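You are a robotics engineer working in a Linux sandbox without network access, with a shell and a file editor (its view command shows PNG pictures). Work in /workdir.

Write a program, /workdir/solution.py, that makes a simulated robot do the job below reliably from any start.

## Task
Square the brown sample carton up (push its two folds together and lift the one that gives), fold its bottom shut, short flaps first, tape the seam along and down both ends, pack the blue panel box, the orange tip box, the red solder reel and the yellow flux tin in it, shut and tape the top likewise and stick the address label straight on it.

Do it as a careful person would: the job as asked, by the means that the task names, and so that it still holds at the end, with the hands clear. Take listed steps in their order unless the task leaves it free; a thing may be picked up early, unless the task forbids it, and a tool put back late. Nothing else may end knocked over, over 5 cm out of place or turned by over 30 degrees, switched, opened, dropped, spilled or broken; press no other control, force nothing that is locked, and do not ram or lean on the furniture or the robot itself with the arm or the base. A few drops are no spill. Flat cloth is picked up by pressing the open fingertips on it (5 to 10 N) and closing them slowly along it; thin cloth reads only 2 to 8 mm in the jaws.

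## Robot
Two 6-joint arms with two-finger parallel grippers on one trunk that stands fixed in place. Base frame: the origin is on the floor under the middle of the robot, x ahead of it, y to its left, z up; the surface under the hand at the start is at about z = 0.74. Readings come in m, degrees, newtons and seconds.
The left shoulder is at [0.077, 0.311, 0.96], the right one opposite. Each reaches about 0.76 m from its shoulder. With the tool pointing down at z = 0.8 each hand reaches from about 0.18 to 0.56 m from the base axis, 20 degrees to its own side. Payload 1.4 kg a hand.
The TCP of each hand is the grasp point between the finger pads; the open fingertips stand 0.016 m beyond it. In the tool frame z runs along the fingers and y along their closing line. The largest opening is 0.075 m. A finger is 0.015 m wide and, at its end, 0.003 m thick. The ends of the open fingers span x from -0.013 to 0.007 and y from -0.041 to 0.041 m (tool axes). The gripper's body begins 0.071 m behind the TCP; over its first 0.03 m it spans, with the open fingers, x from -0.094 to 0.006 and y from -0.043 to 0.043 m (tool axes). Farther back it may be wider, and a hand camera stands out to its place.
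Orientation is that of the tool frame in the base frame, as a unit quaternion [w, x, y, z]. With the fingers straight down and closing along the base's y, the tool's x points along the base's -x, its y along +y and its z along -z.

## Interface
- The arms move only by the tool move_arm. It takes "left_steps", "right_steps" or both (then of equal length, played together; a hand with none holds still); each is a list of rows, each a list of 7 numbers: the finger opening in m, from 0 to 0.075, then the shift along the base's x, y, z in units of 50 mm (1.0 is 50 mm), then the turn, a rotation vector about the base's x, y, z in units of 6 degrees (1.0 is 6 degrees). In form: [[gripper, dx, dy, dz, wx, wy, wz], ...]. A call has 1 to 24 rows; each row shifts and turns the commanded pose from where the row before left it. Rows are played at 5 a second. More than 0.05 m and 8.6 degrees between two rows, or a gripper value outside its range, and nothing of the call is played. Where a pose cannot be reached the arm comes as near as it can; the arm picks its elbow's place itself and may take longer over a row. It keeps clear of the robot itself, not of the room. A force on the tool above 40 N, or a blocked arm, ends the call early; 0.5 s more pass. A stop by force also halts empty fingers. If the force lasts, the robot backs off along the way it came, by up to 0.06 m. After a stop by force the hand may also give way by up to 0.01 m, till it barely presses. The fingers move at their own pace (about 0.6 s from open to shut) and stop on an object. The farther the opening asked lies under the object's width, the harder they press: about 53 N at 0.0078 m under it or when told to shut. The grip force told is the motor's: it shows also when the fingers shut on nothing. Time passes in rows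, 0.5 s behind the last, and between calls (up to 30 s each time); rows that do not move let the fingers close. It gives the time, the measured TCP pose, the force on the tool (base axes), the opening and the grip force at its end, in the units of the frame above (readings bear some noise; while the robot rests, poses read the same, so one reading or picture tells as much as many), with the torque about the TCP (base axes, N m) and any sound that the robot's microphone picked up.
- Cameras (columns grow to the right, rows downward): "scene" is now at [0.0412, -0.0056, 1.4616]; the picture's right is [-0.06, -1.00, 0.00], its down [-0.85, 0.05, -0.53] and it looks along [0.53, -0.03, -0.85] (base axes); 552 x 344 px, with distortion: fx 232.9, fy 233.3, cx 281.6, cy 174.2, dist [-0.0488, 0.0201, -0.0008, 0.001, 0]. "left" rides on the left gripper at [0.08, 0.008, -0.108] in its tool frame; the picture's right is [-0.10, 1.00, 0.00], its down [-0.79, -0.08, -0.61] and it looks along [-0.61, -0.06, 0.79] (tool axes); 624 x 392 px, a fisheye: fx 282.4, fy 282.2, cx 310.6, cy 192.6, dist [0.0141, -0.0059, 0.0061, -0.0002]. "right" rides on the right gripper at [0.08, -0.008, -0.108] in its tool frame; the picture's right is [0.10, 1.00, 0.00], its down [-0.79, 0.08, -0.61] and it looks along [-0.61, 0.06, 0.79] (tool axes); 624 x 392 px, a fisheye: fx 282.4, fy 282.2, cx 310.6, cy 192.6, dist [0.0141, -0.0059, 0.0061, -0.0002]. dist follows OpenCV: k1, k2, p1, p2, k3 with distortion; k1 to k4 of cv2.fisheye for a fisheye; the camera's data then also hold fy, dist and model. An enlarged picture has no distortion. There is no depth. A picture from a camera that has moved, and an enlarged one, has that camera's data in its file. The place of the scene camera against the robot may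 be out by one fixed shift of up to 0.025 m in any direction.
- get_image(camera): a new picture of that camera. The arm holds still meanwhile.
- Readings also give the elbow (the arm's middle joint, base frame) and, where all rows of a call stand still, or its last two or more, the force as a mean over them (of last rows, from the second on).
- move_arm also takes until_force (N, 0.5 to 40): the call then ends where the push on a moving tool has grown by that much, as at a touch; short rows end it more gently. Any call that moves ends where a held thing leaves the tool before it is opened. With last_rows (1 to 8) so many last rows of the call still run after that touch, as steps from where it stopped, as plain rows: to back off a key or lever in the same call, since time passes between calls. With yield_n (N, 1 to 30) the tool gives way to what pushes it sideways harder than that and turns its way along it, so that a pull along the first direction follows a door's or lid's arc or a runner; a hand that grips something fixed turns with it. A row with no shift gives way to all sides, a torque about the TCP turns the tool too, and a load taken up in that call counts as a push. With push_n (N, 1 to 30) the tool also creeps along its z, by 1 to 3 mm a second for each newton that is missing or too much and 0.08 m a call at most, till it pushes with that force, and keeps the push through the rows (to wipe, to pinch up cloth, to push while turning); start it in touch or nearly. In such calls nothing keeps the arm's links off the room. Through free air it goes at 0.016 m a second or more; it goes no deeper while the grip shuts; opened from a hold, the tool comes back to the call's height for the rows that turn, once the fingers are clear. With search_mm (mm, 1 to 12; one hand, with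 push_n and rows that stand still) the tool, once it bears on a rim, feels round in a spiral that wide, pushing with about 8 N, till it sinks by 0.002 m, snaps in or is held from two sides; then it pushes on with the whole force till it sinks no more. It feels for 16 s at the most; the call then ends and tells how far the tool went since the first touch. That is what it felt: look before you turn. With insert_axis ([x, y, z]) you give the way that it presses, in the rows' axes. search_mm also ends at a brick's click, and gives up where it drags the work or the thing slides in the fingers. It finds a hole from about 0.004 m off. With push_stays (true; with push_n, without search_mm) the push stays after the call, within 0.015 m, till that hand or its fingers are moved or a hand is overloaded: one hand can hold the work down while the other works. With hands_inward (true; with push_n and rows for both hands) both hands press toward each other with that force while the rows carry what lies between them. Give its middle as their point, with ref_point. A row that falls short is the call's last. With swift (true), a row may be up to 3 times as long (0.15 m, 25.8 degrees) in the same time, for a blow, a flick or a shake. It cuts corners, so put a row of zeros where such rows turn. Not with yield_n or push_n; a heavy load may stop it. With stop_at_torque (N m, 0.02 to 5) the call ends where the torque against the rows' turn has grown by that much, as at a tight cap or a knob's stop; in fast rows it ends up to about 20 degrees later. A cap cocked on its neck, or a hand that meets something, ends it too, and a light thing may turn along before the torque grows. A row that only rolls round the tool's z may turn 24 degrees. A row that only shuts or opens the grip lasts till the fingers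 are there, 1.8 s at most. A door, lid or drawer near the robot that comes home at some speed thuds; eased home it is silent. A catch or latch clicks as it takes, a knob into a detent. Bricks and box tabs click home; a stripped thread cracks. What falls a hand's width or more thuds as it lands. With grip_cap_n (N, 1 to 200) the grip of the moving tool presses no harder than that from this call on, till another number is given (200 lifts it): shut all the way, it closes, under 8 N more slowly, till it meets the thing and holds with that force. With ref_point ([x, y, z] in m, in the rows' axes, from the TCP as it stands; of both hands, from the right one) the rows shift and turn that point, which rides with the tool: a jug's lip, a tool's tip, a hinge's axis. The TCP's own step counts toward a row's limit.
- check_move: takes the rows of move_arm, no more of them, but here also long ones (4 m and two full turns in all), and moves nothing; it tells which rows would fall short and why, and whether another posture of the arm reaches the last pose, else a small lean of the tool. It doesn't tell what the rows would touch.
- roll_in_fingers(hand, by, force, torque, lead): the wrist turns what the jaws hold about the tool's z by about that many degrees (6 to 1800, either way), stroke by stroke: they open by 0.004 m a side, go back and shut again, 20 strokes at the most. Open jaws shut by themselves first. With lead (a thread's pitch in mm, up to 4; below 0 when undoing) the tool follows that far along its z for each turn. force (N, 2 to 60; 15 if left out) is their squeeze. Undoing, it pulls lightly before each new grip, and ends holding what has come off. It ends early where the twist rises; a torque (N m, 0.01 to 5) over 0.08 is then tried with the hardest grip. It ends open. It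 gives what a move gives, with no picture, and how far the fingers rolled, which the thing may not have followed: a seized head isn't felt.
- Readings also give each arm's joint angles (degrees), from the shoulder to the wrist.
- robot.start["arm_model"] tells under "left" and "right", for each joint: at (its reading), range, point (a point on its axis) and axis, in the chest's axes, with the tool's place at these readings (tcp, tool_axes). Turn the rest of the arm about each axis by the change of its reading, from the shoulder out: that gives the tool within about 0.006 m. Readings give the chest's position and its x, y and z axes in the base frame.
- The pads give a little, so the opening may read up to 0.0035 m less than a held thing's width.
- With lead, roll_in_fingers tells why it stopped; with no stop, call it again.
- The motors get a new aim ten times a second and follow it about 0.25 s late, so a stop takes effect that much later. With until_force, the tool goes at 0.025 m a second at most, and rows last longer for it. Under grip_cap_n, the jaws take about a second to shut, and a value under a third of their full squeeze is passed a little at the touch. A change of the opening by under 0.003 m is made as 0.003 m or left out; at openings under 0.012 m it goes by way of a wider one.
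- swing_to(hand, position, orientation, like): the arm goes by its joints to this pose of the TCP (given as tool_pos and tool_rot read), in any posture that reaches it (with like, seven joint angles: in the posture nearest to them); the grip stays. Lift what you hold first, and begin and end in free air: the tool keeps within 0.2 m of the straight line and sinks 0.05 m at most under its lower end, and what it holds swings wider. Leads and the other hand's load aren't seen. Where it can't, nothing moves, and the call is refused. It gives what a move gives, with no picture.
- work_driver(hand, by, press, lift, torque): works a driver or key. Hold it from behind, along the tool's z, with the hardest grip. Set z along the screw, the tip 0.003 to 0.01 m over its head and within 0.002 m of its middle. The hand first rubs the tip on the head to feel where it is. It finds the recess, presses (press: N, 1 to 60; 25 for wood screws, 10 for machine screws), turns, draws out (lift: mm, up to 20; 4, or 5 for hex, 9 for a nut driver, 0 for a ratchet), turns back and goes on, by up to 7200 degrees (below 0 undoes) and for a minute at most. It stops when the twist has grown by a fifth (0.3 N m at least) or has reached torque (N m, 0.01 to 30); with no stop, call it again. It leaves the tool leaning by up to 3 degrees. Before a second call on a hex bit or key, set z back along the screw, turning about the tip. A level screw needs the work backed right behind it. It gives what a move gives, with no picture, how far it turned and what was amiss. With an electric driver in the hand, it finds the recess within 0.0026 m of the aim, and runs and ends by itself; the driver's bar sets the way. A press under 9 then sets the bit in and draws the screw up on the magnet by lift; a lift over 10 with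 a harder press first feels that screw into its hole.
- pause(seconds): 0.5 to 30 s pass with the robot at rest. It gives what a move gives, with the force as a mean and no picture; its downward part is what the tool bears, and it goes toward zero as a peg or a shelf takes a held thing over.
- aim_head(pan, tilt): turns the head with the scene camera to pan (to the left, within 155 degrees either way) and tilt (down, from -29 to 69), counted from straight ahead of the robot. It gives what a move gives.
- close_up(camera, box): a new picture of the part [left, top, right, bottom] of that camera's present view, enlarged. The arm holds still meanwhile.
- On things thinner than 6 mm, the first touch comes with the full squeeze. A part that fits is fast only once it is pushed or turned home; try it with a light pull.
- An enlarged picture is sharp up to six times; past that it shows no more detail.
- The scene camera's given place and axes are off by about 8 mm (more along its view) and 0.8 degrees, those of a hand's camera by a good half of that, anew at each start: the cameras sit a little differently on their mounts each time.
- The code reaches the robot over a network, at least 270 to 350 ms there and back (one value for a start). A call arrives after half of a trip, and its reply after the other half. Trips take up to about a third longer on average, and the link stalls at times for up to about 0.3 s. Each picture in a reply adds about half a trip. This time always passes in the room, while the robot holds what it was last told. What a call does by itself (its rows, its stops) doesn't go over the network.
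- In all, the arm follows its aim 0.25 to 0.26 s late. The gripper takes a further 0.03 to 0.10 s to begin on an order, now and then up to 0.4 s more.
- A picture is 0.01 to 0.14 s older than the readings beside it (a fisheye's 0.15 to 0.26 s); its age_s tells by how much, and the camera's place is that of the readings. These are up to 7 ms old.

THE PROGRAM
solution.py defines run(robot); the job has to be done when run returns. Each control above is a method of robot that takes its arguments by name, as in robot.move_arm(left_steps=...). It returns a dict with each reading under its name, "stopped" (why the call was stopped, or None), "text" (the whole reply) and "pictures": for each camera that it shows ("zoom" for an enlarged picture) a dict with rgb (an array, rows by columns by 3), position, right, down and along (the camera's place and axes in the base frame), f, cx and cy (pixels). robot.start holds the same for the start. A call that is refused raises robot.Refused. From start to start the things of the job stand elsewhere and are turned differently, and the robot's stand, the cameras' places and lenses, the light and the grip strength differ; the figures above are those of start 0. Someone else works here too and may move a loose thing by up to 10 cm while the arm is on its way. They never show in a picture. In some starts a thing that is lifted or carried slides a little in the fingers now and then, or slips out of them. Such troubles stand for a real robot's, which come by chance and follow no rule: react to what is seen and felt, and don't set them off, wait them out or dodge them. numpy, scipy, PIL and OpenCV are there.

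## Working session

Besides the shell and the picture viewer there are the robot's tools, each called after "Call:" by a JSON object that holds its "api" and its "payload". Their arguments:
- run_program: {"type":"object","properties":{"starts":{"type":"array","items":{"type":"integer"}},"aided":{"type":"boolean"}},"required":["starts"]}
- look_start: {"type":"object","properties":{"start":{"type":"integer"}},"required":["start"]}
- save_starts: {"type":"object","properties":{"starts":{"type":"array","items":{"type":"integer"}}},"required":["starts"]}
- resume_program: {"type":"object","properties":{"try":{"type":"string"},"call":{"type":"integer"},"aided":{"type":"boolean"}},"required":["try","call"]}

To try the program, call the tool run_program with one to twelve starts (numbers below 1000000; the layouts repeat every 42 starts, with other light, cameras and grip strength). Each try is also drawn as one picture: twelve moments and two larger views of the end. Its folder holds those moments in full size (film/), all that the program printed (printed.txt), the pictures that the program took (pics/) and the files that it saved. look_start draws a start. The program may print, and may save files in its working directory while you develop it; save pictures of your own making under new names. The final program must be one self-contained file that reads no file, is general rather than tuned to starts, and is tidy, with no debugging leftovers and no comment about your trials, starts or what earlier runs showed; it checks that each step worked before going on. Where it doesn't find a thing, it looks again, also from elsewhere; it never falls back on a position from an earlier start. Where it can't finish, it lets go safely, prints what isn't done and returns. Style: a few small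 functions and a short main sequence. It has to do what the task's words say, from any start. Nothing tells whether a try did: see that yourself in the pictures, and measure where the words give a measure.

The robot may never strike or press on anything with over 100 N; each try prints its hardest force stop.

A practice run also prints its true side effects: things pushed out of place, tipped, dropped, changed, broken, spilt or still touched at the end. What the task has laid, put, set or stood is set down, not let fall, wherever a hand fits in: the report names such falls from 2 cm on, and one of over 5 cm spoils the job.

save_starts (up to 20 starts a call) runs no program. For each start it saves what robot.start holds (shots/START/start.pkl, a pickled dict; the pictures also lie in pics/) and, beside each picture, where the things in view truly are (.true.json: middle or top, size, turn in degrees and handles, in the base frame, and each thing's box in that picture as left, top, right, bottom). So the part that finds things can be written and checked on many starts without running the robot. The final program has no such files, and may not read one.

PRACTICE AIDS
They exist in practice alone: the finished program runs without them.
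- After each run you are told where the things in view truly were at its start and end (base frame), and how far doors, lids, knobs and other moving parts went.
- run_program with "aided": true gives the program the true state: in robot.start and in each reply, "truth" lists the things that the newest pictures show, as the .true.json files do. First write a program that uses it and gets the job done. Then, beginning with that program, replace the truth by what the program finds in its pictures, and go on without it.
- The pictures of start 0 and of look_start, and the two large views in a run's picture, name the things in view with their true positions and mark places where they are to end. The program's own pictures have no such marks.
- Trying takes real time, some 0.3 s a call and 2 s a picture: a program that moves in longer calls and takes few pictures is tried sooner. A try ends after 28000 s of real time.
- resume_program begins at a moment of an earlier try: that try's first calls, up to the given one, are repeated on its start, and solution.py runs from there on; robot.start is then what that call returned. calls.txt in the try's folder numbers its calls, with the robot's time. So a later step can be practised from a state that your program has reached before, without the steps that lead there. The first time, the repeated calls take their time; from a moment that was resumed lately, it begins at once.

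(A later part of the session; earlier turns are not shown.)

Call:
{"api": "run_program", "payload": {"starts": [2,6,7,10,12,13,14,15,16,17,18,19], "aided": true}}

```text
start 2: the program ran to its end; ended at 2162 s after 1152 calls; force stops 0; side effects: none; picture: runs/132_start2/film.png
truly, at the start (base frame, m): blue panel box middle [0.688, 0.23, 0.759], turned 129.0 degrees; brown sample carton inside top [0.448, 0.078, 0.818], turned -108.0 degrees; orange tip box middle [0.605, -0.501, 0.752], turned 126.0 degrees; red solder reel middle [0.488, 0.402, 0.756], turned -18.0 degrees; yellow flux tin middle [0.416, -0.482, 0.755], turned -78.0 degrees; address label middle [0.445, 0.285, 0.815], turned -96.0 degrees; label feeder middle [0.477, 0.282, 0.777], turned -96.0 degrees; brown sample carton left bottom flap middle [0.42, 0.124, 0.748], turned to 0.0 degrees (shut 90.0, open 0.0); brown sample carton front bottom flap middle [0.406, 0.091, 0.742], turned to 0.0 degrees (shut 90.0, open 0.0); brown sample carton back bottom flap middle [0.36, -0.052, 0.751], turned to 0.0 degrees (shut 90.0, open 0.0); brown sample carton left wall middle [0.499, 0.099, 0.748], turned to 2.0 degrees (shut 90.0, open 0.0); brown sample carton back wall middle [0.443, -0.078, 0.751], turned to 178.0 degrees (shut 90.0, open 0.0); brown sample carton left top flap middle [0.577, 0.074, 0.748], turned to 0.0 degrees (shut 90.0, open 0.0); brown sample carton front top flap middle [0.57, 0.039, 0.742], turned to 0.0 degrees (shut 90.0, open 0.0); brown sample carton back top flap middle [0.525, -0.104, 0.751], turned to 0.0 degrees (shut 90.0, open 0.0); red tape gun middle [0.469, -0.306, 0.769], turned 10.0 degrees
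truly, at the end (base frame, m): brown sample carton middle [0.344, -0.077, 0.79], turned 138.0 degrees; blue panel box middle [0.41, 0.005, 0.766], turned 140.0 degrees; brown sample carton inside top [0.395, -0.019, 0.748], turned 138.0 degrees; red solder reel middle [0.434, -0.08, 0.763], turned -126.0 degrees; yellow flux tin middle [0.357, 0.046, 0.762], turned 92.0 degrees; address label middle [0.445, 0.286, 0.815], turned -96.0 degrees; red tape gun middle [0.32, -0.381, 0.769], turned 53.0 degrees; label feeder middle [0.477, 0.282, 0.777], turned -96.0 degrees; brown sample carton right wall middle [0.311, 0.055, 0.79], turned to 89.4 degrees (shut 90.0, open 0.0); brown sample carton front top flap middle [0.369, -0.048, 0.838], turned to 90.3 degrees (shut 90.0, open 0.0); brown sample carton right top flap middle [0.339, 0.03, 0.834], turned to 90.0 degrees (shut 90.0, open 0.0); brown sample carton left top flap middle [0.449, -0.068, 0.834], turned to 90.0 degrees (shut 90.0, open 0.0); brown sample carton left wall middle [0.478, -0.093, 0.79], turned to 89.4 degrees (shut 90.0, open 0.0)
truly, parts that move: brown sample carton left bottom flap turns from 90 (shut) to 0 (open) degrees: 0 at the start, 0 to 158.4 on the way, 89.7 at the end; brown sample carton front bottom flap turns from 90 (shut) to 0 (open) degrees: 0 at the start, 0 to 90.5 on the way, 90 at the end; brown sample carton back bottom flap turns from 90 (shut) to 0 (open) degrees: 0 at the start, -1.6 to 90.4 on the way, 90 at the end; brown sample carton left wall turns from 90 (shut) to 0 (open) degrees: 2 at the start, 2 to 135 on the way, 89.4 at the end; brown sample carton back wall turns from 90 (shut) to 0 (open) degrees: 178 at the start, 45 to 178 on the way, 90.6 at the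 end; brown sample carton left top flap turns from 90 (shut) to 0 (open) degrees: 0 at the start, -74 to 129.2 on the way, 90 at the end; brown sample carton front top flap turns from 90 (shut) to 0 (open) degrees: 0 at the start, -9 to 90.3 on the way, 90.3 at the end; brown sample carton back top flap turns from 90 (shut) to 0 (open) degrees: 0 at the start, -1.1 to 90.3 on the way, 90 at the end
Taping once more, as the tape gun has shifted in the hand.
Taping once more, as the right arm was stopped.
Taping once more, as the right arm was stopped.
Taping once more, as the right arm was stopped.
Taping once more, as the right arm was stopped.

start 6: the program ran to its end; ended at 1840 s after 977 calls; force stops 0; side effects: none; picture: runs/132_start6/film.png
truly, at the start (base frame, m): blue panel box middle [0.586, 0.222, 0.759], turned -166.0 degrees; brown sample carton inside top [0.259, 0.016, 0.82], turned -111.0 degrees; orange tip box middle [0.651, -0.388, 0.752], turned -147.0 degrees; red solder reel middle [0.541, -0.024, 0.756], turned -112.0 degrees; yellow flux tin middle [0.345, -0.474, 0.755], turned -161.0 degrees; address label middle [0.299, 0.355, 0.815], turned -122.0 degrees; brown sample carton left bottom flap middle [0.234, 0.064, 0.75], turned to 0.0 degrees (shut 90.0, open 0.0); brown sample carton left wall middle [0.311, 0.035, 0.751], turned to 2.0 degrees (shut 90.0, open 0.0); brown sample carton front bottom flap middle [0.218, 0.033, 0.743], turned to 0.0 degrees (shut 90.0, open 0.0); brown sample carton left top flap middle [0.388, 0.005, 0.752], turned to 0.0 degrees (shut 90.0, open 0.0); brown sample carton front top flap middle [0.379, -0.029, 0.745], turned to 0.0 degrees (shut 90.0, open 0.0); red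 tape gun middle [0.369, -0.256, 0.769], turned 10.0 degrees; brown sample carton back bottom flap middle [0.164, -0.107, 0.75], turned to 0.0 degrees (shut 90.0, open 0.0); brown sample carton back wall middle [0.245, -0.138, 0.751], turned to 178.0 degrees (shut 90.0, open 0.0); label feeder middle [0.327, 0.338, 0.777], turned -122.0 degrees; brown sample carton back top flap middle [0.326, -0.169, 0.751], turned to 0.1 degrees (shut 90.0, open 0.0)
truly, at the end (base frame, m): brown sample carton middle [0.448, 0.039, 0.79], turned -43.0 degrees; blue panel box middle [0.366, -0.032, 0.765], turned -43.0 degrees; brown sample carton inside top [0.395, -0.017, 0.748], turned -43.0 degrees; orange tip box middle [0.453, -0.023, 0.759], turned 133.0 degrees; red solder reel middle [0.36, 0.046, 0.763], turned 78.0 degrees; yellow flux tin middle [0.422, -0.085, 0.762], turned -179.0 degrees; address label middle [0.376, -0.045, 0.841], turned -134.0 degrees; label feeder middle [0.327, 0.338, 0.777], turned -122.0 degrees; red tape gun middle [0.368, -0.255, 0.769], turned 9.0 degrees; brown sample carton back wall middle [0.343, -0.074, 0.79], turned to 90.2 degrees (shut 90.0, open 0.0); brown sample carton back top flap middle [0.369, -0.046, 0.839], turned to 89.3 degrees (shut 90.0, open 0.0); brown sample carton left wall middle [0.314, 0.059, 0.79], turned to 89.8 degrees (shut 90.0, open 0.0); brown sample carton left top flap middle [0.342, 0.033, 0.834], turned to 89.7 degrees (shut 90.0, open 0.0); brown sample carton right top flap middle [0.449, -0.068, 0.834], turned to 89.7 degrees (shut 90.0, open 0.0); brown sample carton right wall middle [0.477, -0.094, 0.79], turned to 89.8 degrees (shut 90.0, open 0.0)
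truly, parts that move: brown sample carton left bottom flap turns from 90 (shut) to 0 (open) degrees: 0 at the start, 0 to 143.8 on the way, 89.7 at the end; brown sample carton left wall turns from 90 (shut) to 0 (open) degrees: 2 at the start, 2 to 135 on the way, 89.8 at the end; brown sample carton front bottom flap turns from 90 (shut) to 0 (open) degrees: 0 at the start, 0 to 90.3 on the way, 90 at the end; brown sample carton left top flap turns from 90 (shut) to 0 (open) degrees: 0 at the start, -71.7 to 134.3 on the way, 89.7 at the end; brown sample carton front top flap turns from 90 (shut) to 0 (open) degrees: 0 at the start, -1 to 90.3 on the way, 89.9 at the end; brown sample carton back bottom flap turns from 90 (shut) to 0 (open) degrees: 0 at the start, -2.9 to 90.3 on the way, 90 at the end; brown sample carton back wall turns from 90 (shut) to 0 (open) degrees: 178 at the start, 45 to 178 on the way, 90.2 at the end; brown sample carton back top flap turns from 90 (shut) to 0 (open) degrees: 0.1 at the start, -1.2 to 90.3 on the way, 89.3 at the end

start 7: the program ran to its end; ended at 2227 s after 1122 calls; force stops 1, the hardest at 40 N; side effects: none; picture: runs/132_start7/film.png
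truly, at the start (base frame, m): blue panel box middle [0.608, -0.023, 0.759], turned -2.0 degrees; brown sample carton inside top [0.368, 0.0, 0.818], turned -90.0 degrees; orange tip box middle [0.598, -0.509, 0.752], turned 11.0 degrees; red solder reel middle [0.534, 0.273, 0.756], turned 178.0 degrees; yellow flux tin middle [0.427, -0.537, 0.755], turned 127.0 degrees; address label middle [0.348, 0.235, 0.815], turned -90.0 degrees; brown sample carton left bottom flap middle [0.328, 0.035, 0.748], turned to 0.0 degrees (shut 90.0, open 0.0); label feeder middle [0.381, 0.235, 0.777], turned -90.0 degrees; brown sample carton left wall middle [0.41, 0.035, 0.748], turned to 2.0 degrees (shut 90.0, open 0.0); brown sample carton front bottom flap middle [0.324, 0.0, 0.742], turned to 0.0 degrees (shut 90.0, open 0.0); brown sample carton left top flap middle [0.492, 0.035, 0.748], turned to 0.0 degrees (shut 90.0, open 0.0); red tape gun middle [0.419, -0.356, 0.769], turned 10.0 degrees; brown sample carton front top flap middle [0.496, 0.0, 0.742], turned to 0.0 degrees (shut 90.0, open 0.0); brown sample carton back bottom flap middle [0.324, -0.15, 0.751], turned to 0.0 degrees (shut 90.0, open 0.0); brown sample carton back wall middle [0.41, -0.15, 0.751], turned to 178.0 degrees (shut 90.0, open 0.0); brown sample carton right bottom flap middle [0.327, -0.185, 0.744], turned to -0.0 degrees (shut 90.0, open 0.0)
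truly, at the end (base frame, m): brown sample carton middle [0.447, 0.032, 0.79], turned -45.0 degrees; blue panel box middle [0.363, -0.037, 0.765], turned 136.0 degrees; brown sample carton inside top [0.392, -0.022, 0.748], turned -45.0 degrees; orange tip box middle [0.432, -0.019, 0.758], turned -46.0 degrees; red solder reel middle [0.369, 0.043, 0.763], turned -49.0 degrees; yellow flux tin middle [0.411, -0.08, 0.762], turned 89.0 degrees; address label middle [0.363, -0.037, 0.84], turned -135.0 degrees; red tape gun middle [0.412, -0.353, 0.769], turned 9.0 degrees; label feeder middle [0.381, 0.235, 0.777], turned -90.0 degrees; brown sample carton back wall middle [0.339, -0.078, 0.79], turned to 90.9 degrees (shut 90.0, open 0.0); brown sample carton back top flap middle [0.366, -0.051, 0.838], turned to 89.8 degrees (shut 90.0, open 0.0); brown sample carton left wall middle [0.314, 0.056, 0.79], turned to 89.1 degrees (shut 90.0, open 0.0); brown sample carton right top flap middle [0.445, -0.076, 0.834], turned to 89.7 degrees (shut 90.0, open 0.0); brown sample carton left top flap middle [0.341, 0.029, 0.834], turned to 89.7 degrees (shut 90.0, open 0.0); brown sample carton right wall middle [0.472, -0.102, 0.79], turned to 89.1 degrees (shut 90.0, open 0.0); brown sample carton back bottom flap middle [0.366, -0.051, 0.742], turned to 90.0 degrees (shut 90.0, open 0.0)
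truly, parts that move: brown sample carton left bottom flap turns from 90 (shut) to 0 (open) degrees: 0 at the start, 0 to 151.5 on the way, 89.7 at the end; brown sample carton left wall turns from 90 (shut) to 0 (open) degrees: 2 at the start, 2 to 135 on the way, 89.1 at the end; brown sample carton front bottom flap turns from 90 (shut) to 0 (open) degrees: 0 at the start, -0.2 to 90.4 on the way, 90 at the end; brown sample carton left top flap turns from 90 (shut) to 0 (open) degrees: 0 at the start, -79.7 to 129.2 on the way, 89.7 at the end; brown sample carton front top flap turns from 90 (shut) to 0 (open) degrees: 0 at the start, -1 to 90.3 on the way, 90 at the end; brown sample carton back bottom flap turns from 90 (shut) to 0 (open) degrees: 0 at the start, -4.8 to 90.5 on the way, 90 at the end; brown sample carton back wall turns from 90 (shut) to 0 (open) degrees: 178 at the start, 45 to 178 on the way, 90.9 at the end; brown sample carton right bottom flap turns from 90 (shut) to 0 (open) degrees: -0 at the start, -0.1 to 156.5 on the way, 89.7 at the end

start 10: the program ran to its end; ended at 1883 s after 976 calls; force stops 2, the hardest at 40 N; side effects: none; picture: runs/132_start10/film.png
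truly, at the start (base frame, m): blue panel box middle [0.637, -0.011, 0.759], turned -9.0 degrees; brown sample carton inside top [0.418, 0.05, 0.818], turned -90.0 degrees; orange tip box middle [0.6, -0.459, 0.752], turned 32.0 degrees; red solder reel middle [0.662, 0.078, 0.756], turned 157.0 degrees; yellow flux tin middle [0.689, -0.205, 0.755], turned -70.0 degrees; address label middle [0.398, 0.285, 0.815], turned -90.0 degrees; label feeder middle [0.431, 0.285, 0.777], turned -90.0 degrees; brown sample carton left bottom flap middle [0.378, 0.085, 0.748], turned to 0.0 degrees (shut 90.0, open 0.0); brown sample carton left wall middle [0.46, 0.085, 0.748], turned to 2.0 degrees (shut 90.0, open 0.0); brown sample carton front bottom flap middle [0.374, 0.05, 0.742], turned to 0.0 degrees (shut 90.0, open 0.0); brown sample carton left top flap middle [0.542, 0.085, 0.748], turned to 0.0 degrees (shut 90.0, open 0.0); brown sample carton front top flap middle [0.546, 0.05, 0.742], turned to 0.0 degrees (shut 90.0, open 0.0); red tape gun middle [0.469, -0.306, 0.769], turned 10.0 degrees; brown sample carton back bottom flap middle [0.374, -0.1, 0.751], turned to 0.0 degrees (shut 90.0, open 0.0); brown sample carton back wall middle [0.46, -0.1, 0.751], turned to 178.0 degrees (shut 90.0, open 0.0); brown sample carton right bottom flap middle [0.378, -0.135, 0.744], turned to -0.0 degrees (shut 90.0, open 0.0)
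truly, at the end (base frame, m): brown sample carton middle [0.443, 0.042, 0.79], turned -45.0 degrees; blue panel box middle [0.363, -0.034, 0.764], turned 137.0 degrees; brown sample carton inside top [0.389, -0.012, 0.748], turned -45.0 degrees; orange tip box middle [0.439, -0.024, 0.759], turned -44.0 degrees; red solder reel middle [0.36, 0.047, 0.763], turned -53.0 degrees; yellow flux tin middle [0.412, -0.081, 0.762], turned -126.0 degrees; address label middle [0.382, -0.046, 0.842], turned -136.0 degrees; label feeder middle [0.431, 0.285, 0.777], turned -91.0 degrees; red tape gun middle [0.48, -0.31, 0.769], turned 8.0 degrees; brown sample carton left wall middle [0.31, 0.067, 0.79], turned to 89.5 degrees (shut 90.0, open 0.0); brown sample carton left top flap middle [0.337, 0.04, 0.834], turned to 89.7 degrees (shut 90.0, open 0.0); brown sample carton back wall middle [0.335, -0.067, 0.79], turned to 90.5 degrees (shut 90.0, open 0.0); brown sample carton back top flap middle [0.362, -0.04, 0.839], turned to 88.2 degrees (shut 90.0, open 0.0); brown sample carton right top flap middle [0.441, -0.065, 0.834], turned to 89.7 degrees (shut 90.0, open 0.0); brown sample carton right wall middle [0.468, -0.092, 0.79], turned to 89.5 degrees (shut 90.0, open 0.0); brown sample carton front top flap middle [0.416, 0.015, 0.838], turned to 89.9 degrees (shut 90.0, open 0.0)
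truly, parts that move: brown sample carton left bottom flap turns from 90 (shut) to 0 (open) degrees: 0 at the start, 0 to 154.4 on the way, 89.7 at the end; brown sample carton left wall turns from 90 (shut) to 0 (open) degrees: 2 at the start, 2 to 133.3 on the way, 89.5 at the end; brown sample carton front bottom flap turns from 90 (shut) to 0 (open) degrees: 0 at the start, 0 to 90.5 on the way, 90 at the end; brown sample carton left top flap turns from 90 (shut) to 0 (open) degrees: 0 at the start, -75.6 to 132.2 on the way, 89.7 at the end; brown sample carton front top flap turns from 90 (shut) to 0 (open) degrees: 0 at the start, -0.4 to 90.3 on the way, 89.9 at the end; brown sample carton back bottom flap turns from 90 (shut) to 0 (open) degrees: 0 at the start, -1.3 to 90.4 on the way, 90 at the end; brown sample carton back wall turns from 90 (shut) to 0 (open) degrees: 178 at the start, 46.7 to 178 on the way, 90.5 at the end; brown sample carton right bottom flap turns from 90 (shut) to 0 (open) degrees: -0 at the start, -0 to 141.9 on the way, 89.7 at the end

start 12: the program ran to its end; ended at 1519 s after 737 calls; force stops 0; side effects: none; picture: runs/132_start12/film.png
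truly, at the start (base frame, m): brown sample carton middle [0.431, 0.034, 0.742], turned -100.0 degrees; blue panel box middle [0.435, 0.209, 0.759], turned 14.0 degrees; brown sample carton inside top [0.389, 0.041, 0.818], turned -100.0 degrees; orange tip box middle [0.538, -0.502, 0.752], turned -149.0 degrees; red solder reel middle [0.443, 0.361, 0.756], turned 28.0 degrees; yellow flux tin middle [0.625, -0.233, 0.755], turned -123.0 degrees; address label middle [0.238, 0.247, 0.815], turned -80.0 degrees; red tape gun middle [0.369, -0.306, 0.769], turned 10.0 degrees; label feeder middle [0.271, 0.253, 0.777], turned -80.0 degrees; brown sample carton right bottom flap middle [0.318, -0.134, 0.744], turned to -0.0 degrees (shut 90.0, open 0.0); brown sample carton right wall middle [0.4, -0.148, 0.744], turned to 2.0 degrees (shut 90.0, open 0.0); brown sample carton back bottom flap middle [0.32, -0.099, 0.751], turned to 0.0 degrees (shut 90.0, open 0.0); brown sample carton back wall middle [0.405, -0.114, 0.751], turned to 178.0 degrees (shut 90.0, open 0.0); brown sample carton back top flap middle [0.491, -0.128, 0.751], turned to 0.0 degrees (shut 90.0, open 0.0)
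truly, at the end (base frame, m): brown sample carton middle [0.376, -0.102, 0.864], turned 1.0 degrees; blue panel box middle [0.435, 0.209, 0.759], turned 14.0 degrees; brown sample carton inside top [0.375, -0.025, 0.906], turned 1.0 degrees; orange tip box middle [0.538, -0.502, 0.752], turned -149.0 degrees; red solder reel middle [0.443, 0.361, 0.756], turned 28.0 degrees; yellow flux tin middle [0.625, -0.233, 0.755], turned -123.0 degrees; address label middle [0.238, 0.247, 0.815], turned -80.0 degrees; brown sample carton front bottom flap middle [0.376, -0.071, 0.935], turned to 53.3 degrees (shut 90.0, open 0.0); brown sample carton back bottom flap middle [0.381, 0.021, 0.935], turned to 53.4 degrees (shut 90.0, open 0.0); brown sample carton back wall middle [0.381, 0.052, 0.864], turned to 92.6 degrees (shut 90.0, open 0.0); brown sample carton left bottom flap middle [0.305, -0.027, 0.907], turned to 91.1 degrees (shut 90.0, open 0.0); brown sample carton right bottom flap middle [0.452, -0.022, 0.902], turned to 99.2 degrees (shut 90.0, open 0.0); brown sample carton back top flap middle [0.381, 0.052, 0.778], turned to 0.3 degrees (shut 90.0, open 0.0); brown sample carton front top flap middle [0.376, -0.102, 0.778], turned to -0.0 degrees (shut 90.0, open 0.0); brown sample carton left wall middle [0.266, -0.026, 0.864], turned to 87.4 degrees (shut 90.0, open 0.0); label feeder middle [0.271, 0.253, 0.777], turned -80.0 degrees
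truly, parts that move: brown sample carton right bottom flap turns from 90 (shut) to 0 (open) degrees: -0 at the start, -0.1 to 170.3 on the way, 99.2 at the end; brown sample carton right wall turns from 90 (shut) to 0 (open) degrees: 2 at the start, 2 to 135 on the way, 87.4 at the end; brown sample carton back bottom flap turns from 90 (shut) to 0 (open) degrees: 0 at the start, -8 to 90.6 on the way, 53.4 at the end; brown sample carton back wall turns from 90 (shut) to 0 (open) degrees: 178 at the start, 45 to 178 on the way, 92.6 at the end; brown sample carton back top flap turns from 90 (shut) to 0 (open) degrees: 0 at the start, -0.4 to 1 on the way, 0.3 at the end; brown sample carton left bottom flap turns from 90 (shut) to 0 (open) degrees: 0 at the start, 0 to 157 on the way, 91.1 at the end; brown sample carton front top flap turns from 90 (shut) to 0 (open) degrees: 0 at the start, -1.1 to 1.4 on the way, -0 at the end; brown sample carton left top flap turns from 90 (shut) to 0 (open) degrees: 0 at the start, 0 to 0.3 on the way, 0.2 at the end
Taping once more, as the long flaps do not close.
Taping once more, as the tape gun slipped out.
Taping once more, as the tape gun has shifted in the hand.
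Taping once more, as the long flaps do not close.

start 13: the program ran to its end; ended at 1890 s after 943 calls; force stops 0; side effects: none; picture: runs/132_start13/film.png
truly, at the start (base frame, m): brown sample carton middle [0.44, 0.001, 0.742], turned -7.0 degrees; blue panel box middle [0.506, 0.24, 0.759], turned -164.0 degrees; brown sample carton inside top [0.435, -0.041, 0.818], turned -7.0 degrees; orange tip box middle [0.449, -0.481, 0.752], turned -138.0 degrees; red solder reel middle [0.318, 0.333, 0.756], turned 10.0 degrees; yellow flux tin middle [0.699, -0.32, 0.755], turned -163.0 degrees; address label middle [0.401, 0.372, 0.815], turned -94.0 degrees; brown sample carton left top flap middle [0.416, 0.087, 0.748], turned to 0.0 degrees (shut 90.0, open 0.0); brown sample carton left wall middle [0.406, 0.005, 0.748], turned to 2.0 degrees (shut 90.0, open 0.0); brown sample carton front top flap middle [0.451, 0.086, 0.742], turned to 0.0 degrees (shut 90.0, open 0.0); brown sample carton left bottom flap middle [0.395, -0.077, 0.748], turned to 0.0 degrees (shut 90.0, open 0.0); brown sample carton front bottom flap middle [0.43, -0.085, 0.742], turned to 0.1 degrees (shut 90.0, open 0.0); red tape gun middle [0.419, -0.256, 0.769], turned 10.0 degrees; label feeder middle [0.434, 0.369, 0.777], turned -94.0 degrees; brown sample carton back top flap middle [0.6, 0.068, 0.751], turned to 0.0 degrees (shut 90.0, open 0.0); brown sample carton back wall middle [0.589, -0.018, 0.751], turned to 178.0 degrees (shut 90.0, open 0.0)
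truly, at the end (base frame, m): brown sample carton middle [0.448, 0.041, 0.79], turned -43.0 degrees; blue panel box middle [0.367, -0.033, 0.765], turned -44.0 degrees; brown sample carton inside top [0.396, -0.015, 0.748], turned -43.0 degrees; orange tip box middle [0.453, -0.019, 0.759], turned 132.0 degrees; red solder reel middle [0.367, 0.048, 0.763], turned 86.0 degrees; yellow flux tin middle [0.428, -0.079, 0.762], turned 148.0 degrees; address label middle [0.383, -0.041, 0.84], turned -133.0 degrees; label feeder middle [0.434, 0.369, 0.777], turned -94.0 degrees; red tape gun middle [0.416, -0.257, 0.769], turned 8.0 degrees; brown sample carton left wall middle [0.314, 0.061, 0.79], turned to 89.8 degrees (shut 90.0, open 0.0); brown sample carton back wall middle [0.344, -0.072, 0.79], turned to 90.2 degrees (shut 90.0, open 0.0); brown sample carton left top flap middle [0.342, 0.035, 0.834], turned to 89.8 degrees (shut 90.0, open 0.0); brown sample carton back top flap middle [0.37, -0.044, 0.838], turned to 90.1 degrees (shut 90.0, open 0.0); brown sample carton right top flap middle [0.45, -0.065, 0.834], turned to 89.8 degrees (shut 90.0, open 0.0); brown sample carton right wall middle [0.478, -0.091, 0.79], turned to 89.8 degrees (shut 90.0, open 0.0)
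truly, parts that move: brown sample carton left top flap turns from 90 (shut) to 0 (open) degrees: 0 at the start, -73.8 to 134 on the way, 89.8 at the end; brown sample carton left wall turns from 90 (shut) to 0 (open) degrees: 2 at the start, 2 to 135 on the way, 89.8 at the end; brown sample carton front top flap turns from 90 (shut) to 0 (open) degrees: 0 at the start, -1.3 to 90.3 on the way, 90 at the end; brown sample carton left bottom flap turns from 90 (shut) to 0 (open) degrees: 0 at the start, 0 to 151.2 on the way, 89.7 at the end; brown sample carton front bottom flap turns from 90 (shut) to 0 (open) degrees: 0.1 at the start, -0.3 to 90.4 on the way, 90 at the end; brown sample carton back top flap turns from 90 (shut) to 0 (open) degrees: 0 at the start, -0.6 to 90.3 on the way, 90.1 at the end; brown sample carton back wall turns from 90 (shut) to 0 (open) degrees: 178 at the start, 45 to 178 on the way, 90.2 at the end; brown sample carton back bottom flap turns from 90 (shut) to 0 (open) degrees: 0 at the start, -2.8 to 90.3 on the way, 90 at the end

start 14: the program ran to its end; ended at 2064 s after 1032 calls; force stops 0; side effects: none; picture: runs/132_start14/film.png
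truly, at the start (base frame, m): brown sample carton middle [0.418, -0.033, 0.742], turned -79.0 degrees; blue panel box middle [0.508, 0.356, 0.759], turned -116.0 degrees; brown sample carton inside top [0.377, -0.041, 0.818], turned -79.0 degrees; orange tip box middle [0.378, -0.578, 0.752], turned 45.0 degrees; red solder reel middle [0.656, 0.013, 0.756], turned -58.0 degrees; yellow flux tin middle [0.632, -0.551, 0.755], turned -172.0 degrees; address label middle [0.37, 0.19, 0.815], turned -79.0 degrees; brown sample carton left bottom flap middle [0.331, -0.014, 0.748], turned to 0.0 degrees (shut 90.0, open 0.0); label feeder middle [0.403, 0.197, 0.777], turned -79.0 degrees; brown sample carton left wall middle [0.412, 0.002, 0.748], turned to 2.0 degrees (shut 90.0, open 0.0); brown sample carton front bottom flap middle [0.334, -0.049, 0.742], turned to 0.0 degrees (shut 90.0, open 0.0); brown sample carton left top flap middle [0.493, 0.017, 0.748], turned to 0.0 degrees (shut 90.0, open 0.0); brown sample carton front top flap middle [0.503, -0.017, 0.742], turned to 0.0 degrees (shut 90.0, open 0.0); brown sample carton back bottom flap middle [0.361, -0.196, 0.751], turned to 0.0 degrees (shut 90.0, open 0.0); brown sample carton back wall middle [0.446, -0.18, 0.751], turned to 178.0 degrees (shut 90.0, open 0.0); red tape gun middle [0.469, -0.356, 0.769], turned 10.0 degrees
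truly, at the end (base frame, m): brown sample carton middle [0.457, 0.005, 0.79], turned -44.0 degrees; blue panel box middle [0.377, -0.065, 0.765], turned -48.0 degrees; brown sample carton inside top [0.404, -0.05, 0.748], turned -44.0 degrees; orange tip box middle [0.456, -0.054, 0.759], turned -47.0 degrees; red solder reel middle [0.377, 0.018, 0.763], turned 127.0 degrees; yellow flux tin middle [0.436, -0.126, 0.762], turned 161.0 degrees; address label middle [0.394, -0.081, 0.84], turned -135.0 degrees; red tape gun middle [0.462, -0.351, 0.769], turned 11.0 degrees; label feeder middle [0.403, 0.197, 0.777], turned -79.0 degrees; brown sample carton back wall middle [0.351, -0.106, 0.79], turned to 90.6 degrees (shut 90.0, open 0.0); brown sample carton back top flap middle [0.377, -0.079, 0.838], turned to 90.1 degrees (shut 90.0, open 0.0); brown sample carton right top flap middle [0.456, -0.103, 0.834], turned to 89.8 degrees (shut 90.0, open 0.0); brown sample carton right wall middle [0.484, -0.129, 0.79], turned to 89.4 degrees (shut 90.0, open 0.0); brown sample carton back bottom flap middle [0.378, -0.079, 0.742], turned to 89.9 degrees (shut 90.0, open 0.0); brown sample carton left wall middle [0.324, 0.028, 0.79], turned to 89.4 degrees (shut 90.0, open 0.0); brown sample carton right bottom flap middle [0.456, -0.103, 0.746], turned to 89.7 degrees (shut 90.0, open 0.0)
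truly, parts that move: brown sample carton left bottom flap turns from 90 (shut) to 0 (open) degrees: 0 at the start, 0 to 150.8 on the way, 89.7 at the end; brown sample carton left wall turns from 90 (shut) to 0 (open) degrees: 2 at the start, 2 to 135 on the way, 89.4 at the end; brown sample carton front bottom flap turns from 90 (shut) to 0 (open) degrees: 0 at the start, 0 to 90.4 on the way, 89.9 at the end; brown sample carton left top flap turns from 90 (shut) to 0 (open) degrees: 0 at the start, -75.7 to 131.4 on the way, 89.8 at the end; brown sample carton front top flap turns from 90 (shut) to 0 (open) degrees: 0 at the start, -0.5 to 90.3 on the way, 90 at the end; brown sample carton back bottom flap turns from 90 (shut) to 0 (open) degrees: 0 at the start, -4.2 to 90.3 on the way, 89.9 at the end; brown sample carton back wall turns from 90 (shut) to 0 (open) degrees: 178 at the start, 45 to 178 on the way, 90.6 at the end; brown sample carton right bottom flap turns from 90 (shut) to 0 (open) degrees: -0 at the start, -0 to 144.7 on the way, 89.7 at the end

start 15: the program ran to its end; ended at 1740 s after 856 calls; force stops 0; side effects: none; picture: runs/132_start15/film.png
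truly, at the start (base frame, m): brown sample carton middle [0.372, 0.114, 0.742], turned -64.0 degrees; blue panel box middle [0.558, 0.073, 0.759], turned -60.0 degrees; brown sample carton inside top [0.334, 0.096, 0.818], turned -64.0 degrees; orange tip box middle [0.673, -0.413, 0.752], turned 159.0 degrees; red solder reel middle [0.448, 0.379, 0.756], turned -38.0 degrees; yellow flux tin middle [0.28, -0.434, 0.755], turned -175.0 degrees; address label middle [0.23, 0.358, 0.815], turned -92.0 degrees; brown sample carton left wall middle [0.357, 0.145, 0.748], turned to 2.0 degrees (shut 90.0, open 0.0); brown sample carton left top flap middle [0.431, 0.181, 0.748], turned to 0.0 degrees (shut 90.0, open 0.0); label feeder middle [0.263, 0.357, 0.777], turned -92.0 degrees; brown sample carton left bottom flap middle [0.283, 0.11, 0.748], turned to 0.0 degrees (shut 90.0, open 0.0); brown sample carton front top flap middle [0.45, 0.151, 0.742], turned to 0.0 degrees (shut 90.0, open 0.0); brown sample carton front bottom flap middle [0.294, 0.076, 0.742], turned to 0.0 degrees (shut 90.0, open 0.0); red tape gun middle [0.369, -0.256, 0.769], turned 10.0 degrees; brown sample carton back wall middle [0.437, -0.022, 0.751], turned to 178.0 degrees (shut 90.0, open 0.0); brown sample carton back top flap middle [0.515, 0.016, 0.751], turned to 0.0 degrees (shut 90.0, open 0.0)
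truly, at the end (base frame, m): brown sample carton middle [0.415, -0.044, 0.79], turned 151.0 degrees; blue panel box middle [0.472, 0.044, 0.765], turned -28.0 degrees; brown sample carton inside top [0.451, 0.023, 0.748], turned 151.0 degrees; orange tip box middle [0.396, 0.017, 0.759], turned -31.0 degrees; red solder reel middle [0.505, -0.038, 0.763], turned -76.0 degrees; yellow flux tin middle [0.405, 0.074, 0.762], turned 47.0 degrees; address label middle [0.23, 0.358, 0.815], turned -92.0 degrees; brown sample carton back wall middle [0.488, 0.091, 0.79], turned to 90.1 degrees (shut 90.0, open 0.0); brown sample carton back top flap middle [0.47, 0.057, 0.838], turned to 89.9 degrees (shut 90.0, open 0.0); brown sample carton left top flap middle [0.516, -0.012, 0.834], turned to 89.9 degrees (shut 90.0, open 0.0); brown sample carton back bottom flap middle [0.47, 0.057, 0.742], turned to 90.0 degrees (shut 90.0, open 0.0); brown sample carton left wall middle [0.55, -0.03, 0.79], turned to 89.9 degrees (shut 90.0, open 0.0); brown sample carton front top flap middle [0.433, -0.011, 0.838], turned to 90.2 degrees (shut 90.0, open 0.0); brown sample carton right top flap middle [0.387, 0.058, 0.834], turned to 89.9 degrees (shut 90.0, open 0.0); brown sample carton left bottom flap middle [0.516, -0.012, 0.745], turned to 89.7 degrees (shut 90.0, open 0.0); leaflet middle [0.741, 0.056, 0.873], turned -87.0 degrees
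truly, parts that move: brown sample carton left wall turns from 90 (shut) to 0 (open) degrees: 2 at the start, 2 to 135 on the way, 89.9 at the end; brown sample carton left top flap turns from 90 (shut) to 0 (open) degrees: 0 at the start, -69.9 to 131 on the way, 89.9 at the end; brown sample carton left bottom flap turns from 90 (shut) to 0 (open) degrees: 0 at the start, 0 to 157.8 on the way, 89.7 at the end; brown sample carton front top flap turns from 90 (shut) to 0 (open) degrees: 0 at the start, -3.2 to 90.3 on the way, 90.2 at the end; brown sample carton front bottom flap turns from 90 (shut) to 0 (open) degrees: 0 at the start, -0.8 to 90.3 on the way, 90 at the end; brown sample carton back wall turns from 90 (shut) to 0 (open) degrees: 178 at the start, 45 to 178 on the way, 90.1 at the end; brown sample carton back top flap turns from 90 (shut) to 0 (open) degrees: 0 at the start, -1.1 to 90.3 on the way, 89.9 at the end; brown sample carton right bottom flap turns from 90 (shut) to 0 (open) degrees: -0 at the start, -0 to 134.4 on the way, 89.7 at the end

start 16: the program ran to its end; ended at 1194 s after 585 calls; force stops 0; side effects: none; picture: runs/132_start16/film.png
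truly, at the start (base frame, m): blue panel box middle [0.52, 0.406, 0.759], turned 112.0 degrees; brown sample carton inside top [0.368, 0.097, 0.818], turned -96.0 degrees; orange tip box middle [0.492, -0.497, 0.752], turned -71.0 degrees; red solder reel middle [0.402, 0.45, 0.756], turned 134.0 degrees; yellow flux tin middle [0.322, -0.463, 0.755], turned -26.0 degrees; address label middle [0.281, 0.327, 0.815], turned -92.0 degrees; brown sample carton left bottom flap middle [0.331, 0.136, 0.748], turned to 0.0 degrees (shut 90.0, open 0.0); red tape gun middle [0.369, -0.256, 0.769], turned 10.0 degrees; brown sample carton front bottom flap middle [0.324, 0.102, 0.742], turned to 0.0 degrees (shut 90.0, open 0.0); label feeder middle [0.314, 0.326, 0.777], turned -92.0 degrees; brown sample carton left wall middle [0.413, 0.127, 0.748], turned to 2.0 degrees (shut 90.0, open 0.0); brown sample carton back bottom flap middle [0.307, -0.047, 0.751], turned to 0.0 degrees (shut 90.0, open 0.0); brown sample carton left top flap middle [0.495, 0.118, 0.748], turned to 0.0 degrees (shut 90.0, open 0.0); brown sample carton front top flap middle [0.495, 0.083, 0.742], turned to 0.0 degrees (shut 90.0, open 0.0); brown sample carton back wall middle [0.393, -0.057, 0.751], turned to 178.0 degrees (shut 90.0, open 0.0); brown sample carton right bottom flap middle [0.307, -0.083, 0.744], turned to -0.0 degrees (shut 90.0, open 0.0)
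truly, at the end (base frame, m): brown sample carton middle [0.387, -0.098, 0.864], turned 0.0 degrees; blue panel box middle [0.52, 0.406, 0.759], turned 112.0 degrees; brown sample carton inside top [0.387, -0.021, 0.906], turned 0.0 degrees; orange tip box middle [0.503, -0.498, 0.752], turned -70.0 degrees; red solder reel middle [0.402, 0.45, 0.756], turned 134.0 degrees; yellow flux tin middle [0.322, -0.463, 0.755], turned -26.0 degrees; address label middle [0.281, 0.327, 0.815], turned -92.0 degrees; brown sample carton front bottom flap middle [0.387, -0.067, 0.935], turned to 53.2 degrees (shut 90.0, open 0.0); brown sample carton back bottom flap middle [0.392, 0.025, 0.935], turned to 53.2 degrees (shut 90.0, open 0.0); brown sample carton back wall middle [0.392, 0.056, 0.864], turned to 91.9 degrees (shut 90.0, open 0.0); brown sample carton left bottom flap middle [0.316, -0.022, 0.909], turned to 88.6 degrees (shut 90.0, open 0.0); brown sample carton right bottom flap middle [0.463, -0.02, 0.909], turned to 88.6 degrees (shut 90.0, open 0.0); brown sample carton left wall middle [0.278, -0.021, 0.864], turned to 88.1 degrees (shut 90.0, open 0.0); brown sample carton front top flap middle [0.387, -0.098, 0.778], turned to 0.4 degrees (shut 90.0, open 0.0); brown sample carton back top flap middle [0.392, 0.055, 0.778], turned to 0.7 degrees (shut 90.0, open 0.0); brown sample carton left top flap middle [0.278, -0.021, 0.782], turned to 0.7 degrees (shut 90.0, open 0.0)
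truly, parts that move: brown sample carton left bottom flap turns from 90 (shut) to 0 (open) degrees: 0 at the start, 0 to 142.7 on the way, 88.6 at the end; brown sample carton front bottom flap turns from 90 (shut) to 0 (open) degrees: 0 at the start, 0 to 90.3 on the way, 53.2 at the end; brown sample carton left wall turns from 90 (shut) to 0 (open) degrees: 2 at the start, 2 to 135 on the way, 88.1 at the end; brown sample carton back bottom flap turns from 90 (shut) to 0 (open) degrees: 0 at the start, -1.1 to 90.3 on the way, 53.2 at the end; brown sample carton left top flap turns from 90 (shut) to 0 (open) degrees: 0 at the start, 0 to 4.2 on the way, 0.7 at the end; brown sample carton front top flap turns from 90 (shut) to 0 (open) degrees: 0 at the start, -0.5 to 1.4 on the way, 0.4 at the end; brown sample carton back wall turns from 90 (shut) to 0 (open) degrees: 178 at the start, 45 to 178 on the way, 91.9 at the end; brown sample carton right bottom flap turns from 90 (shut) to 0 (open) degrees: -0 at the start, -0 to 144.2 on the way, 88.6 at the end
Taping once more, as the tape gun has shifted in the hand.
Taping once more, as the tape gun has shifted in the hand.
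Taping once more, as the tape gun has shifted in the hand.
Taping once more, as the tape gun has shifted in the hand.

start 17: the program ran to its end; ended at 1842 s after 953 calls; force stops 0; side effects: none; picture: runs/132_start17/film.png
truly, at the start (base frame, m): brown sample carton middle [0.46, 0.1, 0.742], turned -90.0 degrees; blue panel box middle [0.488, 0.469, 0.759], turned -105.0 degrees; brown sample carton inside top [0.418, 0.1, 0.818], turned -90.0 degrees; orange tip box middle [0.564, -0.442, 0.752], turned -84.0 degrees; red solder reel middle [0.628, 0.465, 0.756], turned 35.0 degrees; yellow flux tin middle [0.458, -0.399, 0.755], turned -18.0 degrees; address label middle [0.398, 0.335, 0.815], turned -90.0 degrees; red tape gun middle [0.469, -0.256, 0.769], turned 10.0 degrees; label feeder middle [0.431, 0.335, 0.777], turned -90.0 degrees; brown sample carton right bottom flap middle [0.378, -0.085, 0.744], turned to -0.0 degrees (shut 90.0, open 0.0); brown sample carton right wall middle [0.46, -0.085, 0.744], turned to 2.0 degrees (shut 90.0, open 0.0); brown sample carton back bottom flap middle [0.374, -0.05, 0.751], turned to 0.0 degrees (shut 90.0, open 0.0)
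truly, at the end (base frame, m): brown sample carton middle [0.441, 0.04, 0.79], turned -42.0 degrees; blue panel box middle [0.361, -0.031, 0.765], turned -42.0 degrees; brown sample carton inside top [0.39, -0.017, 0.748], turned -42.0 degrees; orange tip box middle [0.443, -0.021, 0.759], turned -41.0 degrees; red solder reel middle [0.353, 0.055, 0.763], turned 176.0 degrees; yellow flux tin middle [0.423, -0.088, 0.762], turned -73.0 degrees; address label middle [0.371, -0.044, 0.84], turned -132.0 degrees; label feeder middle [0.431, 0.335, 0.777], turned -90.0 degrees; red tape gun middle [0.455, -0.255, 0.769], turned 13.0 degrees; brown sample carton back wall middle [0.339, -0.074, 0.79], turned to 90.1 degrees (shut 90.0, open 0.0); brown sample carton back top flap middle [0.364, -0.046, 0.838], turned to 90.0 degrees (shut 90.0, open 0.0); brown sample carton left wall middle [0.307, 0.058, 0.79], turned to 89.9 degrees (shut 90.0, open 0.0); brown sample carton left top flap middle [0.335, 0.032, 0.834], turned to 89.7 degrees (shut 90.0, open 0.0); brown sample carton right top flap middle [0.445, -0.066, 0.834], turned to 89.7 degrees (shut 90.0, open 0.0); brown sample carton right wall middle [0.473, -0.092, 0.79], turned to 89.9 degrees (shut 90.0, open 0.0)
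truly, parts that move: brown sample carton right bottom flap turns from 90 (shut) to 0 (open) degrees: -0 at the start, -0 to 147 on the way, 89.7 at the end; brown sample carton right wall turns from 90 (shut) to 0 (open) degrees: 2 at the start, 2 to 135 on the way, 89.9 at the end; brown sample carton back bottom flap turns from 90 (shut) to 0 (open) degrees: 0 at the start, -2 to 90.3 on the way, 90 at the end; brown sample carton left bottom flap turns from 90 (shut) to 0 (open) degrees: 0 at the start, 0 to 145.6 on the way, 89.7 at the end; brown sample carton front bottom flap turns from 90 (shut) to 0 (open) degrees: 0 at the start, 0 to 90.3 on the way, 90 at the end; brown sample carton left wall turns from 90 (shut) to 0 (open) degrees: 2 at the start, 2 to 135 on the way, 89.9 at the end; brown sample carton back wall turns from 90 (shut) to 0 (open) degrees: 178 at the start, 45 to 178 on the way, 90.1 at the end; brown sample carton back top flap turns from 90 (shut) to 0 (open) degrees: 0 at the start, -0.7 to 90.3 on the way, 90 at the end

start 18: the program ran to its end; ended at 1690 s after 853 calls; force stops 0; side effects: none; picture: runs/132_start18/film.png
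truly, at the start (base frame, m): blue panel box middle [0.543, 0.184, 0.759], turned 28.0 degrees; brown sample carton inside top [0.359, -0.011, 0.818], turned -87.0 degrees; orange tip box middle [0.501, -0.525, 0.752], turned 115.0 degrees; red solder reel middle [0.604, -0.025, 0.756], turned -89.0 degrees; yellow flux tin middle [0.377, -0.518, 0.755], turned -30.0 degrees; address label middle [0.348, 0.242, 0.815], turned -98.0 degrees; brown sample carton left bottom flap middle [0.317, 0.022, 0.748], turned to 0.0 degrees (shut 90.0, open 0.0); brown sample carton left wall middle [0.399, 0.026, 0.748], turned to 2.0 degrees (shut 90.0, open 0.0); brown sample carton front bottom flap middle [0.315, -0.014, 0.742], turned to 0.0 degrees (shut 90.0, open 0.0); label feeder middle [0.38, 0.237, 0.777], turned -98.0 degrees; brown sample carton left top flap middle [0.482, 0.031, 0.748], turned to 0.0 degrees (shut 90.0, open 0.0); brown sample carton front top flap middle [0.487, -0.004, 0.742], turned to 0.0 degrees (shut 90.0, open 0.0); red tape gun middle [0.419, -0.356, 0.769], turned 10.0 degrees; brown sample carton back bottom flap middle [0.323, -0.163, 0.751], turned to 0.0 degrees (shut 90.0, open 0.0); brown sample carton back wall middle [0.41, -0.159, 0.751], turned to 178.0 degrees (shut 90.0, open 0.0); brown sample carton right bottom flap middle [0.329, -0.198, 0.744], turned to -0.0 degrees (shut 90.0, open 0.0)
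truly, at the end (base frame, m): brown sample carton middle [0.313, -0.038, 0.79], turned 87.0 degrees; blue panel box middle [0.42, -0.061, 0.765], turned -96.0 degrees; brown sample carton inside top [0.39, -0.042, 0.748], turned 87.0 degrees; orange tip box middle [0.368, 0.008, 0.759], turned -92.0 degrees; red solder reel middle [0.36, -0.119, 0.763], turned -153.0 degrees; yellow flux tin middle [0.421, 0.01, 0.762], turned 69.0 degrees; address label middle [0.348, 0.242, 0.815], turned -98.0 degrees; brown sample carton left top flap middle [0.385, -0.113, 0.842], turned to 77.9 degrees (shut 90.0, open 0.0); brown sample carton right top flap middle [0.396, 0.036, 0.844], turned to 75.9 degrees (shut 90.0, open 0.0); brown sample carton left wall middle [0.384, -0.15, 0.79], turned to 87.5 degrees (shut 90.0, open 0.0); brown sample carton right wall middle [0.397, 0.073, 0.79], turned to 87.5 degrees (shut 90.0, open 0.0); brown sample carton back top flap middle [0.468, -0.04, 0.876], turned to -0.9 degrees (shut 90.0, open 0.0); brown sample carton front top flap middle [0.313, -0.038, 0.876], turned to -0.1 degrees (shut 90.0, open 0.0); brown sample carton left bottom flap middle [0.384, -0.112, 0.746], turned to 89.7 degrees (shut 90.0, open 0.0); brown sample carton right bottom flap middle [0.396, 0.035, 0.746], turned to 89.7 degrees (shut 90.0, open 0.0); brown sample carton back wall middle [0.467, -0.04, 0.79], turned to 92.5 degrees (shut 90.0, open 0.0)
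truly, parts that move: brown sample carton left bottom flap turns from 90 (shut) to 0 (open) degrees: 0 at the start, 0 to 135.6 on the way, 89.7 at the end; brown sample carton left wall turns from 90 (shut) to 0 (open) degrees: 2 at the start, 2 to 135 on the way, 87.5 at the end; brown sample carton front bottom flap turns from 90 (shut) to 0 (open) degrees: 0 at the start, -2.7 to 90.4 on the way, 89.9 at the end; brown sample carton left top flap turns from 90 (shut) to 0 (open) degrees: 0 at the start, -78.8 to 129.2 on the way, 77.9 at the end; brown sample carton front top flap turns from 90 (shut) to 0 (open) degrees: 0 at the start, -1.1 to 3 on the way, -0.1 at the end; brown sample carton back bottom flap turns from 90 (shut) to 0 (open) degrees: 0 at the start, -2 to 90.4 on the way, 89.9 at the end; brown sample carton back wall turns from 90 (shut) to 0 (open) degrees: 178 at the start, 45 to 178 on the way, 92.5 at the end; brown sample carton right bottom flap turns from 90 (shut) to 0 (open) degrees: -0 at the start, -0.1 to 161 on the way, 89.7 at the end

start 19: the program ran to its end; ended at 926 s after 465 calls; force stops 1, the hardest at 42 N; side effects: none; picture: runs/132_start19/film.png
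truly, at the start (base frame, m): brown sample carton middle [0.315, 0.086, 0.742], turned -87.0 degrees; blue panel box middle [0.452, 0.382, 0.759], turned -2.0 degrees; brown sample carton inside top [0.273, 0.083, 0.818], turned -87.0 degrees; orange tip box middle [0.612, -0.425, 0.752], turned -87.0 degrees; red solder reel middle [0.562, 0.427, 0.756], turned -39.0 degrees; yellow flux tin middle [0.624, -0.252, 0.755], turned 19.0 degrees; address label middle [0.296, 0.338, 0.815], turned -98.0 degrees; brown sample carton back bottom flap middle [0.238, -0.069, 0.751], turned to 0.0 degrees (shut 90.0, open 0.0); brown sample carton back wall middle [0.324, -0.064, 0.751], turned to 178.0 degrees (shut 90.0, open 0.0); label feeder middle [0.329, 0.334, 0.777], turned -98.0 degrees; brown sample carton front bottom flap middle [0.229, 0.081, 0.742], turned to 0.0 degrees (shut 90.0, open 0.0); brown sample carton back top flap middle [0.41, -0.058, 0.751], turned to 0.0 degrees (shut 90.0, open 0.0); brown sample carton left bottom flap middle [0.231, 0.116, 0.748], turned to 0.0 degrees (shut 90.0, open 0.0); brown sample carton left wall middle [0.313, 0.121, 0.748], turned to 2.0 degrees (shut 90.0, open 0.0); brown sample carton front top flap middle [0.401, 0.091, 0.742], turned to 0.0 degrees (shut 90.0, open 0.0); brown sample carton left top flap middle [0.395, 0.126, 0.748], turned to 0.0 degrees (shut 90.0, open 0.0)
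truly, at the end (base frame, m): brown sample carton middle [0.406, 0.041, 0.79], turned -36.0 degrees; blue panel box middle [0.452, 0.382, 0.759], turned -2.0 degrees; brown sample carton inside top [0.36, -0.024, 0.753], turned -36.0 degrees; orange tip box middle [0.612, -0.425, 0.752], turned -87.0 degrees; red solder reel middle [0.562, 0.427, 0.756], turned -39.0 degrees; yellow flux tin middle [0.624, -0.252, 0.755], turned 19.0 degrees; address label middle [0.296, 0.338, 0.815], turned -98.0 degrees; brown sample carton back top flap middle [0.332, -0.075, 0.885], turned to 15.3 degrees (shut 90.0, open 0.0); brown sample carton front top flap middle [0.409, 0.045, 0.876], turned to 1.4 degrees (shut 90.0, open 0.0); brown sample carton back wall middle [0.322, -0.088, 0.801], turned to 92.6 degrees (shut 90.0, open 0.0); brown sample carton right top flap middle [0.46, -0.084, 0.877], turned to -1.3 degrees (shut 90.0, open 0.0); brown sample carton left top flap middle [0.277, 0.046, 0.877], turned to 0.7 degrees (shut 90.0, open 0.0); brown sample carton back bottom flap middle [0.342, -0.06, 0.747], turned to 85.9 degrees (shut 90.0, open 0.0); brown sample carton right wall middle [0.455, -0.089, 0.795], turned to 87.4 degrees (shut 90.0, open 0.0); brown sample carton left wall middle [0.273, 0.041, 0.795], turned to 87.4 degrees (shut 90.0, open 0.0); brown sample carton front bottom flap middle [0.382, 0.007, 0.744], turned to 90.1 degrees (shut 90.0, open 0.0)
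truly, parts that move: brown sample carton back bottom flap turns from 90 (shut) to 0 (open) degrees: 0 at the start, -3.7 to 90.5 on the way, 85.9 at the end; brown sample carton back wall turns from 90 (shut) to 0 (open) degrees: 178 at the start, 45 to 178 on the way, 92.6 at the end; brown sample carton front bottom flap turns from 90 (shut) to 0 (open) degrees: 0 at the start, -1.1 to 90.6 on the way, 90.1 at the end; brown sample carton back top flap turns from 90 (shut) to 0 (open) degrees: 0 at the start, -0.6 to 32.1 on the way, 15.3 at the end; brown sample carton left bottom flap turns from 90 (shut) to 0 (open) degrees: 0 at the start, 0 to 165.4 on the way, 91.3 at the end; brown sample carton left wall turns from 90 (shut) to 0 (open) degrees: 2 at the start, 2 to 135 on the way, 87.4 at the end; brown sample carton front top flap turns from 90 (shut) to 0 (open) degrees: 0 at the start, -4.9 to 9.9 on the way, 1.4 at the end; brown sample carton left top flap turns from 90 (shut) to 0 (open) degrees: 0 at the start, 0 to 1.7 on the way, 0.7 at the end
```

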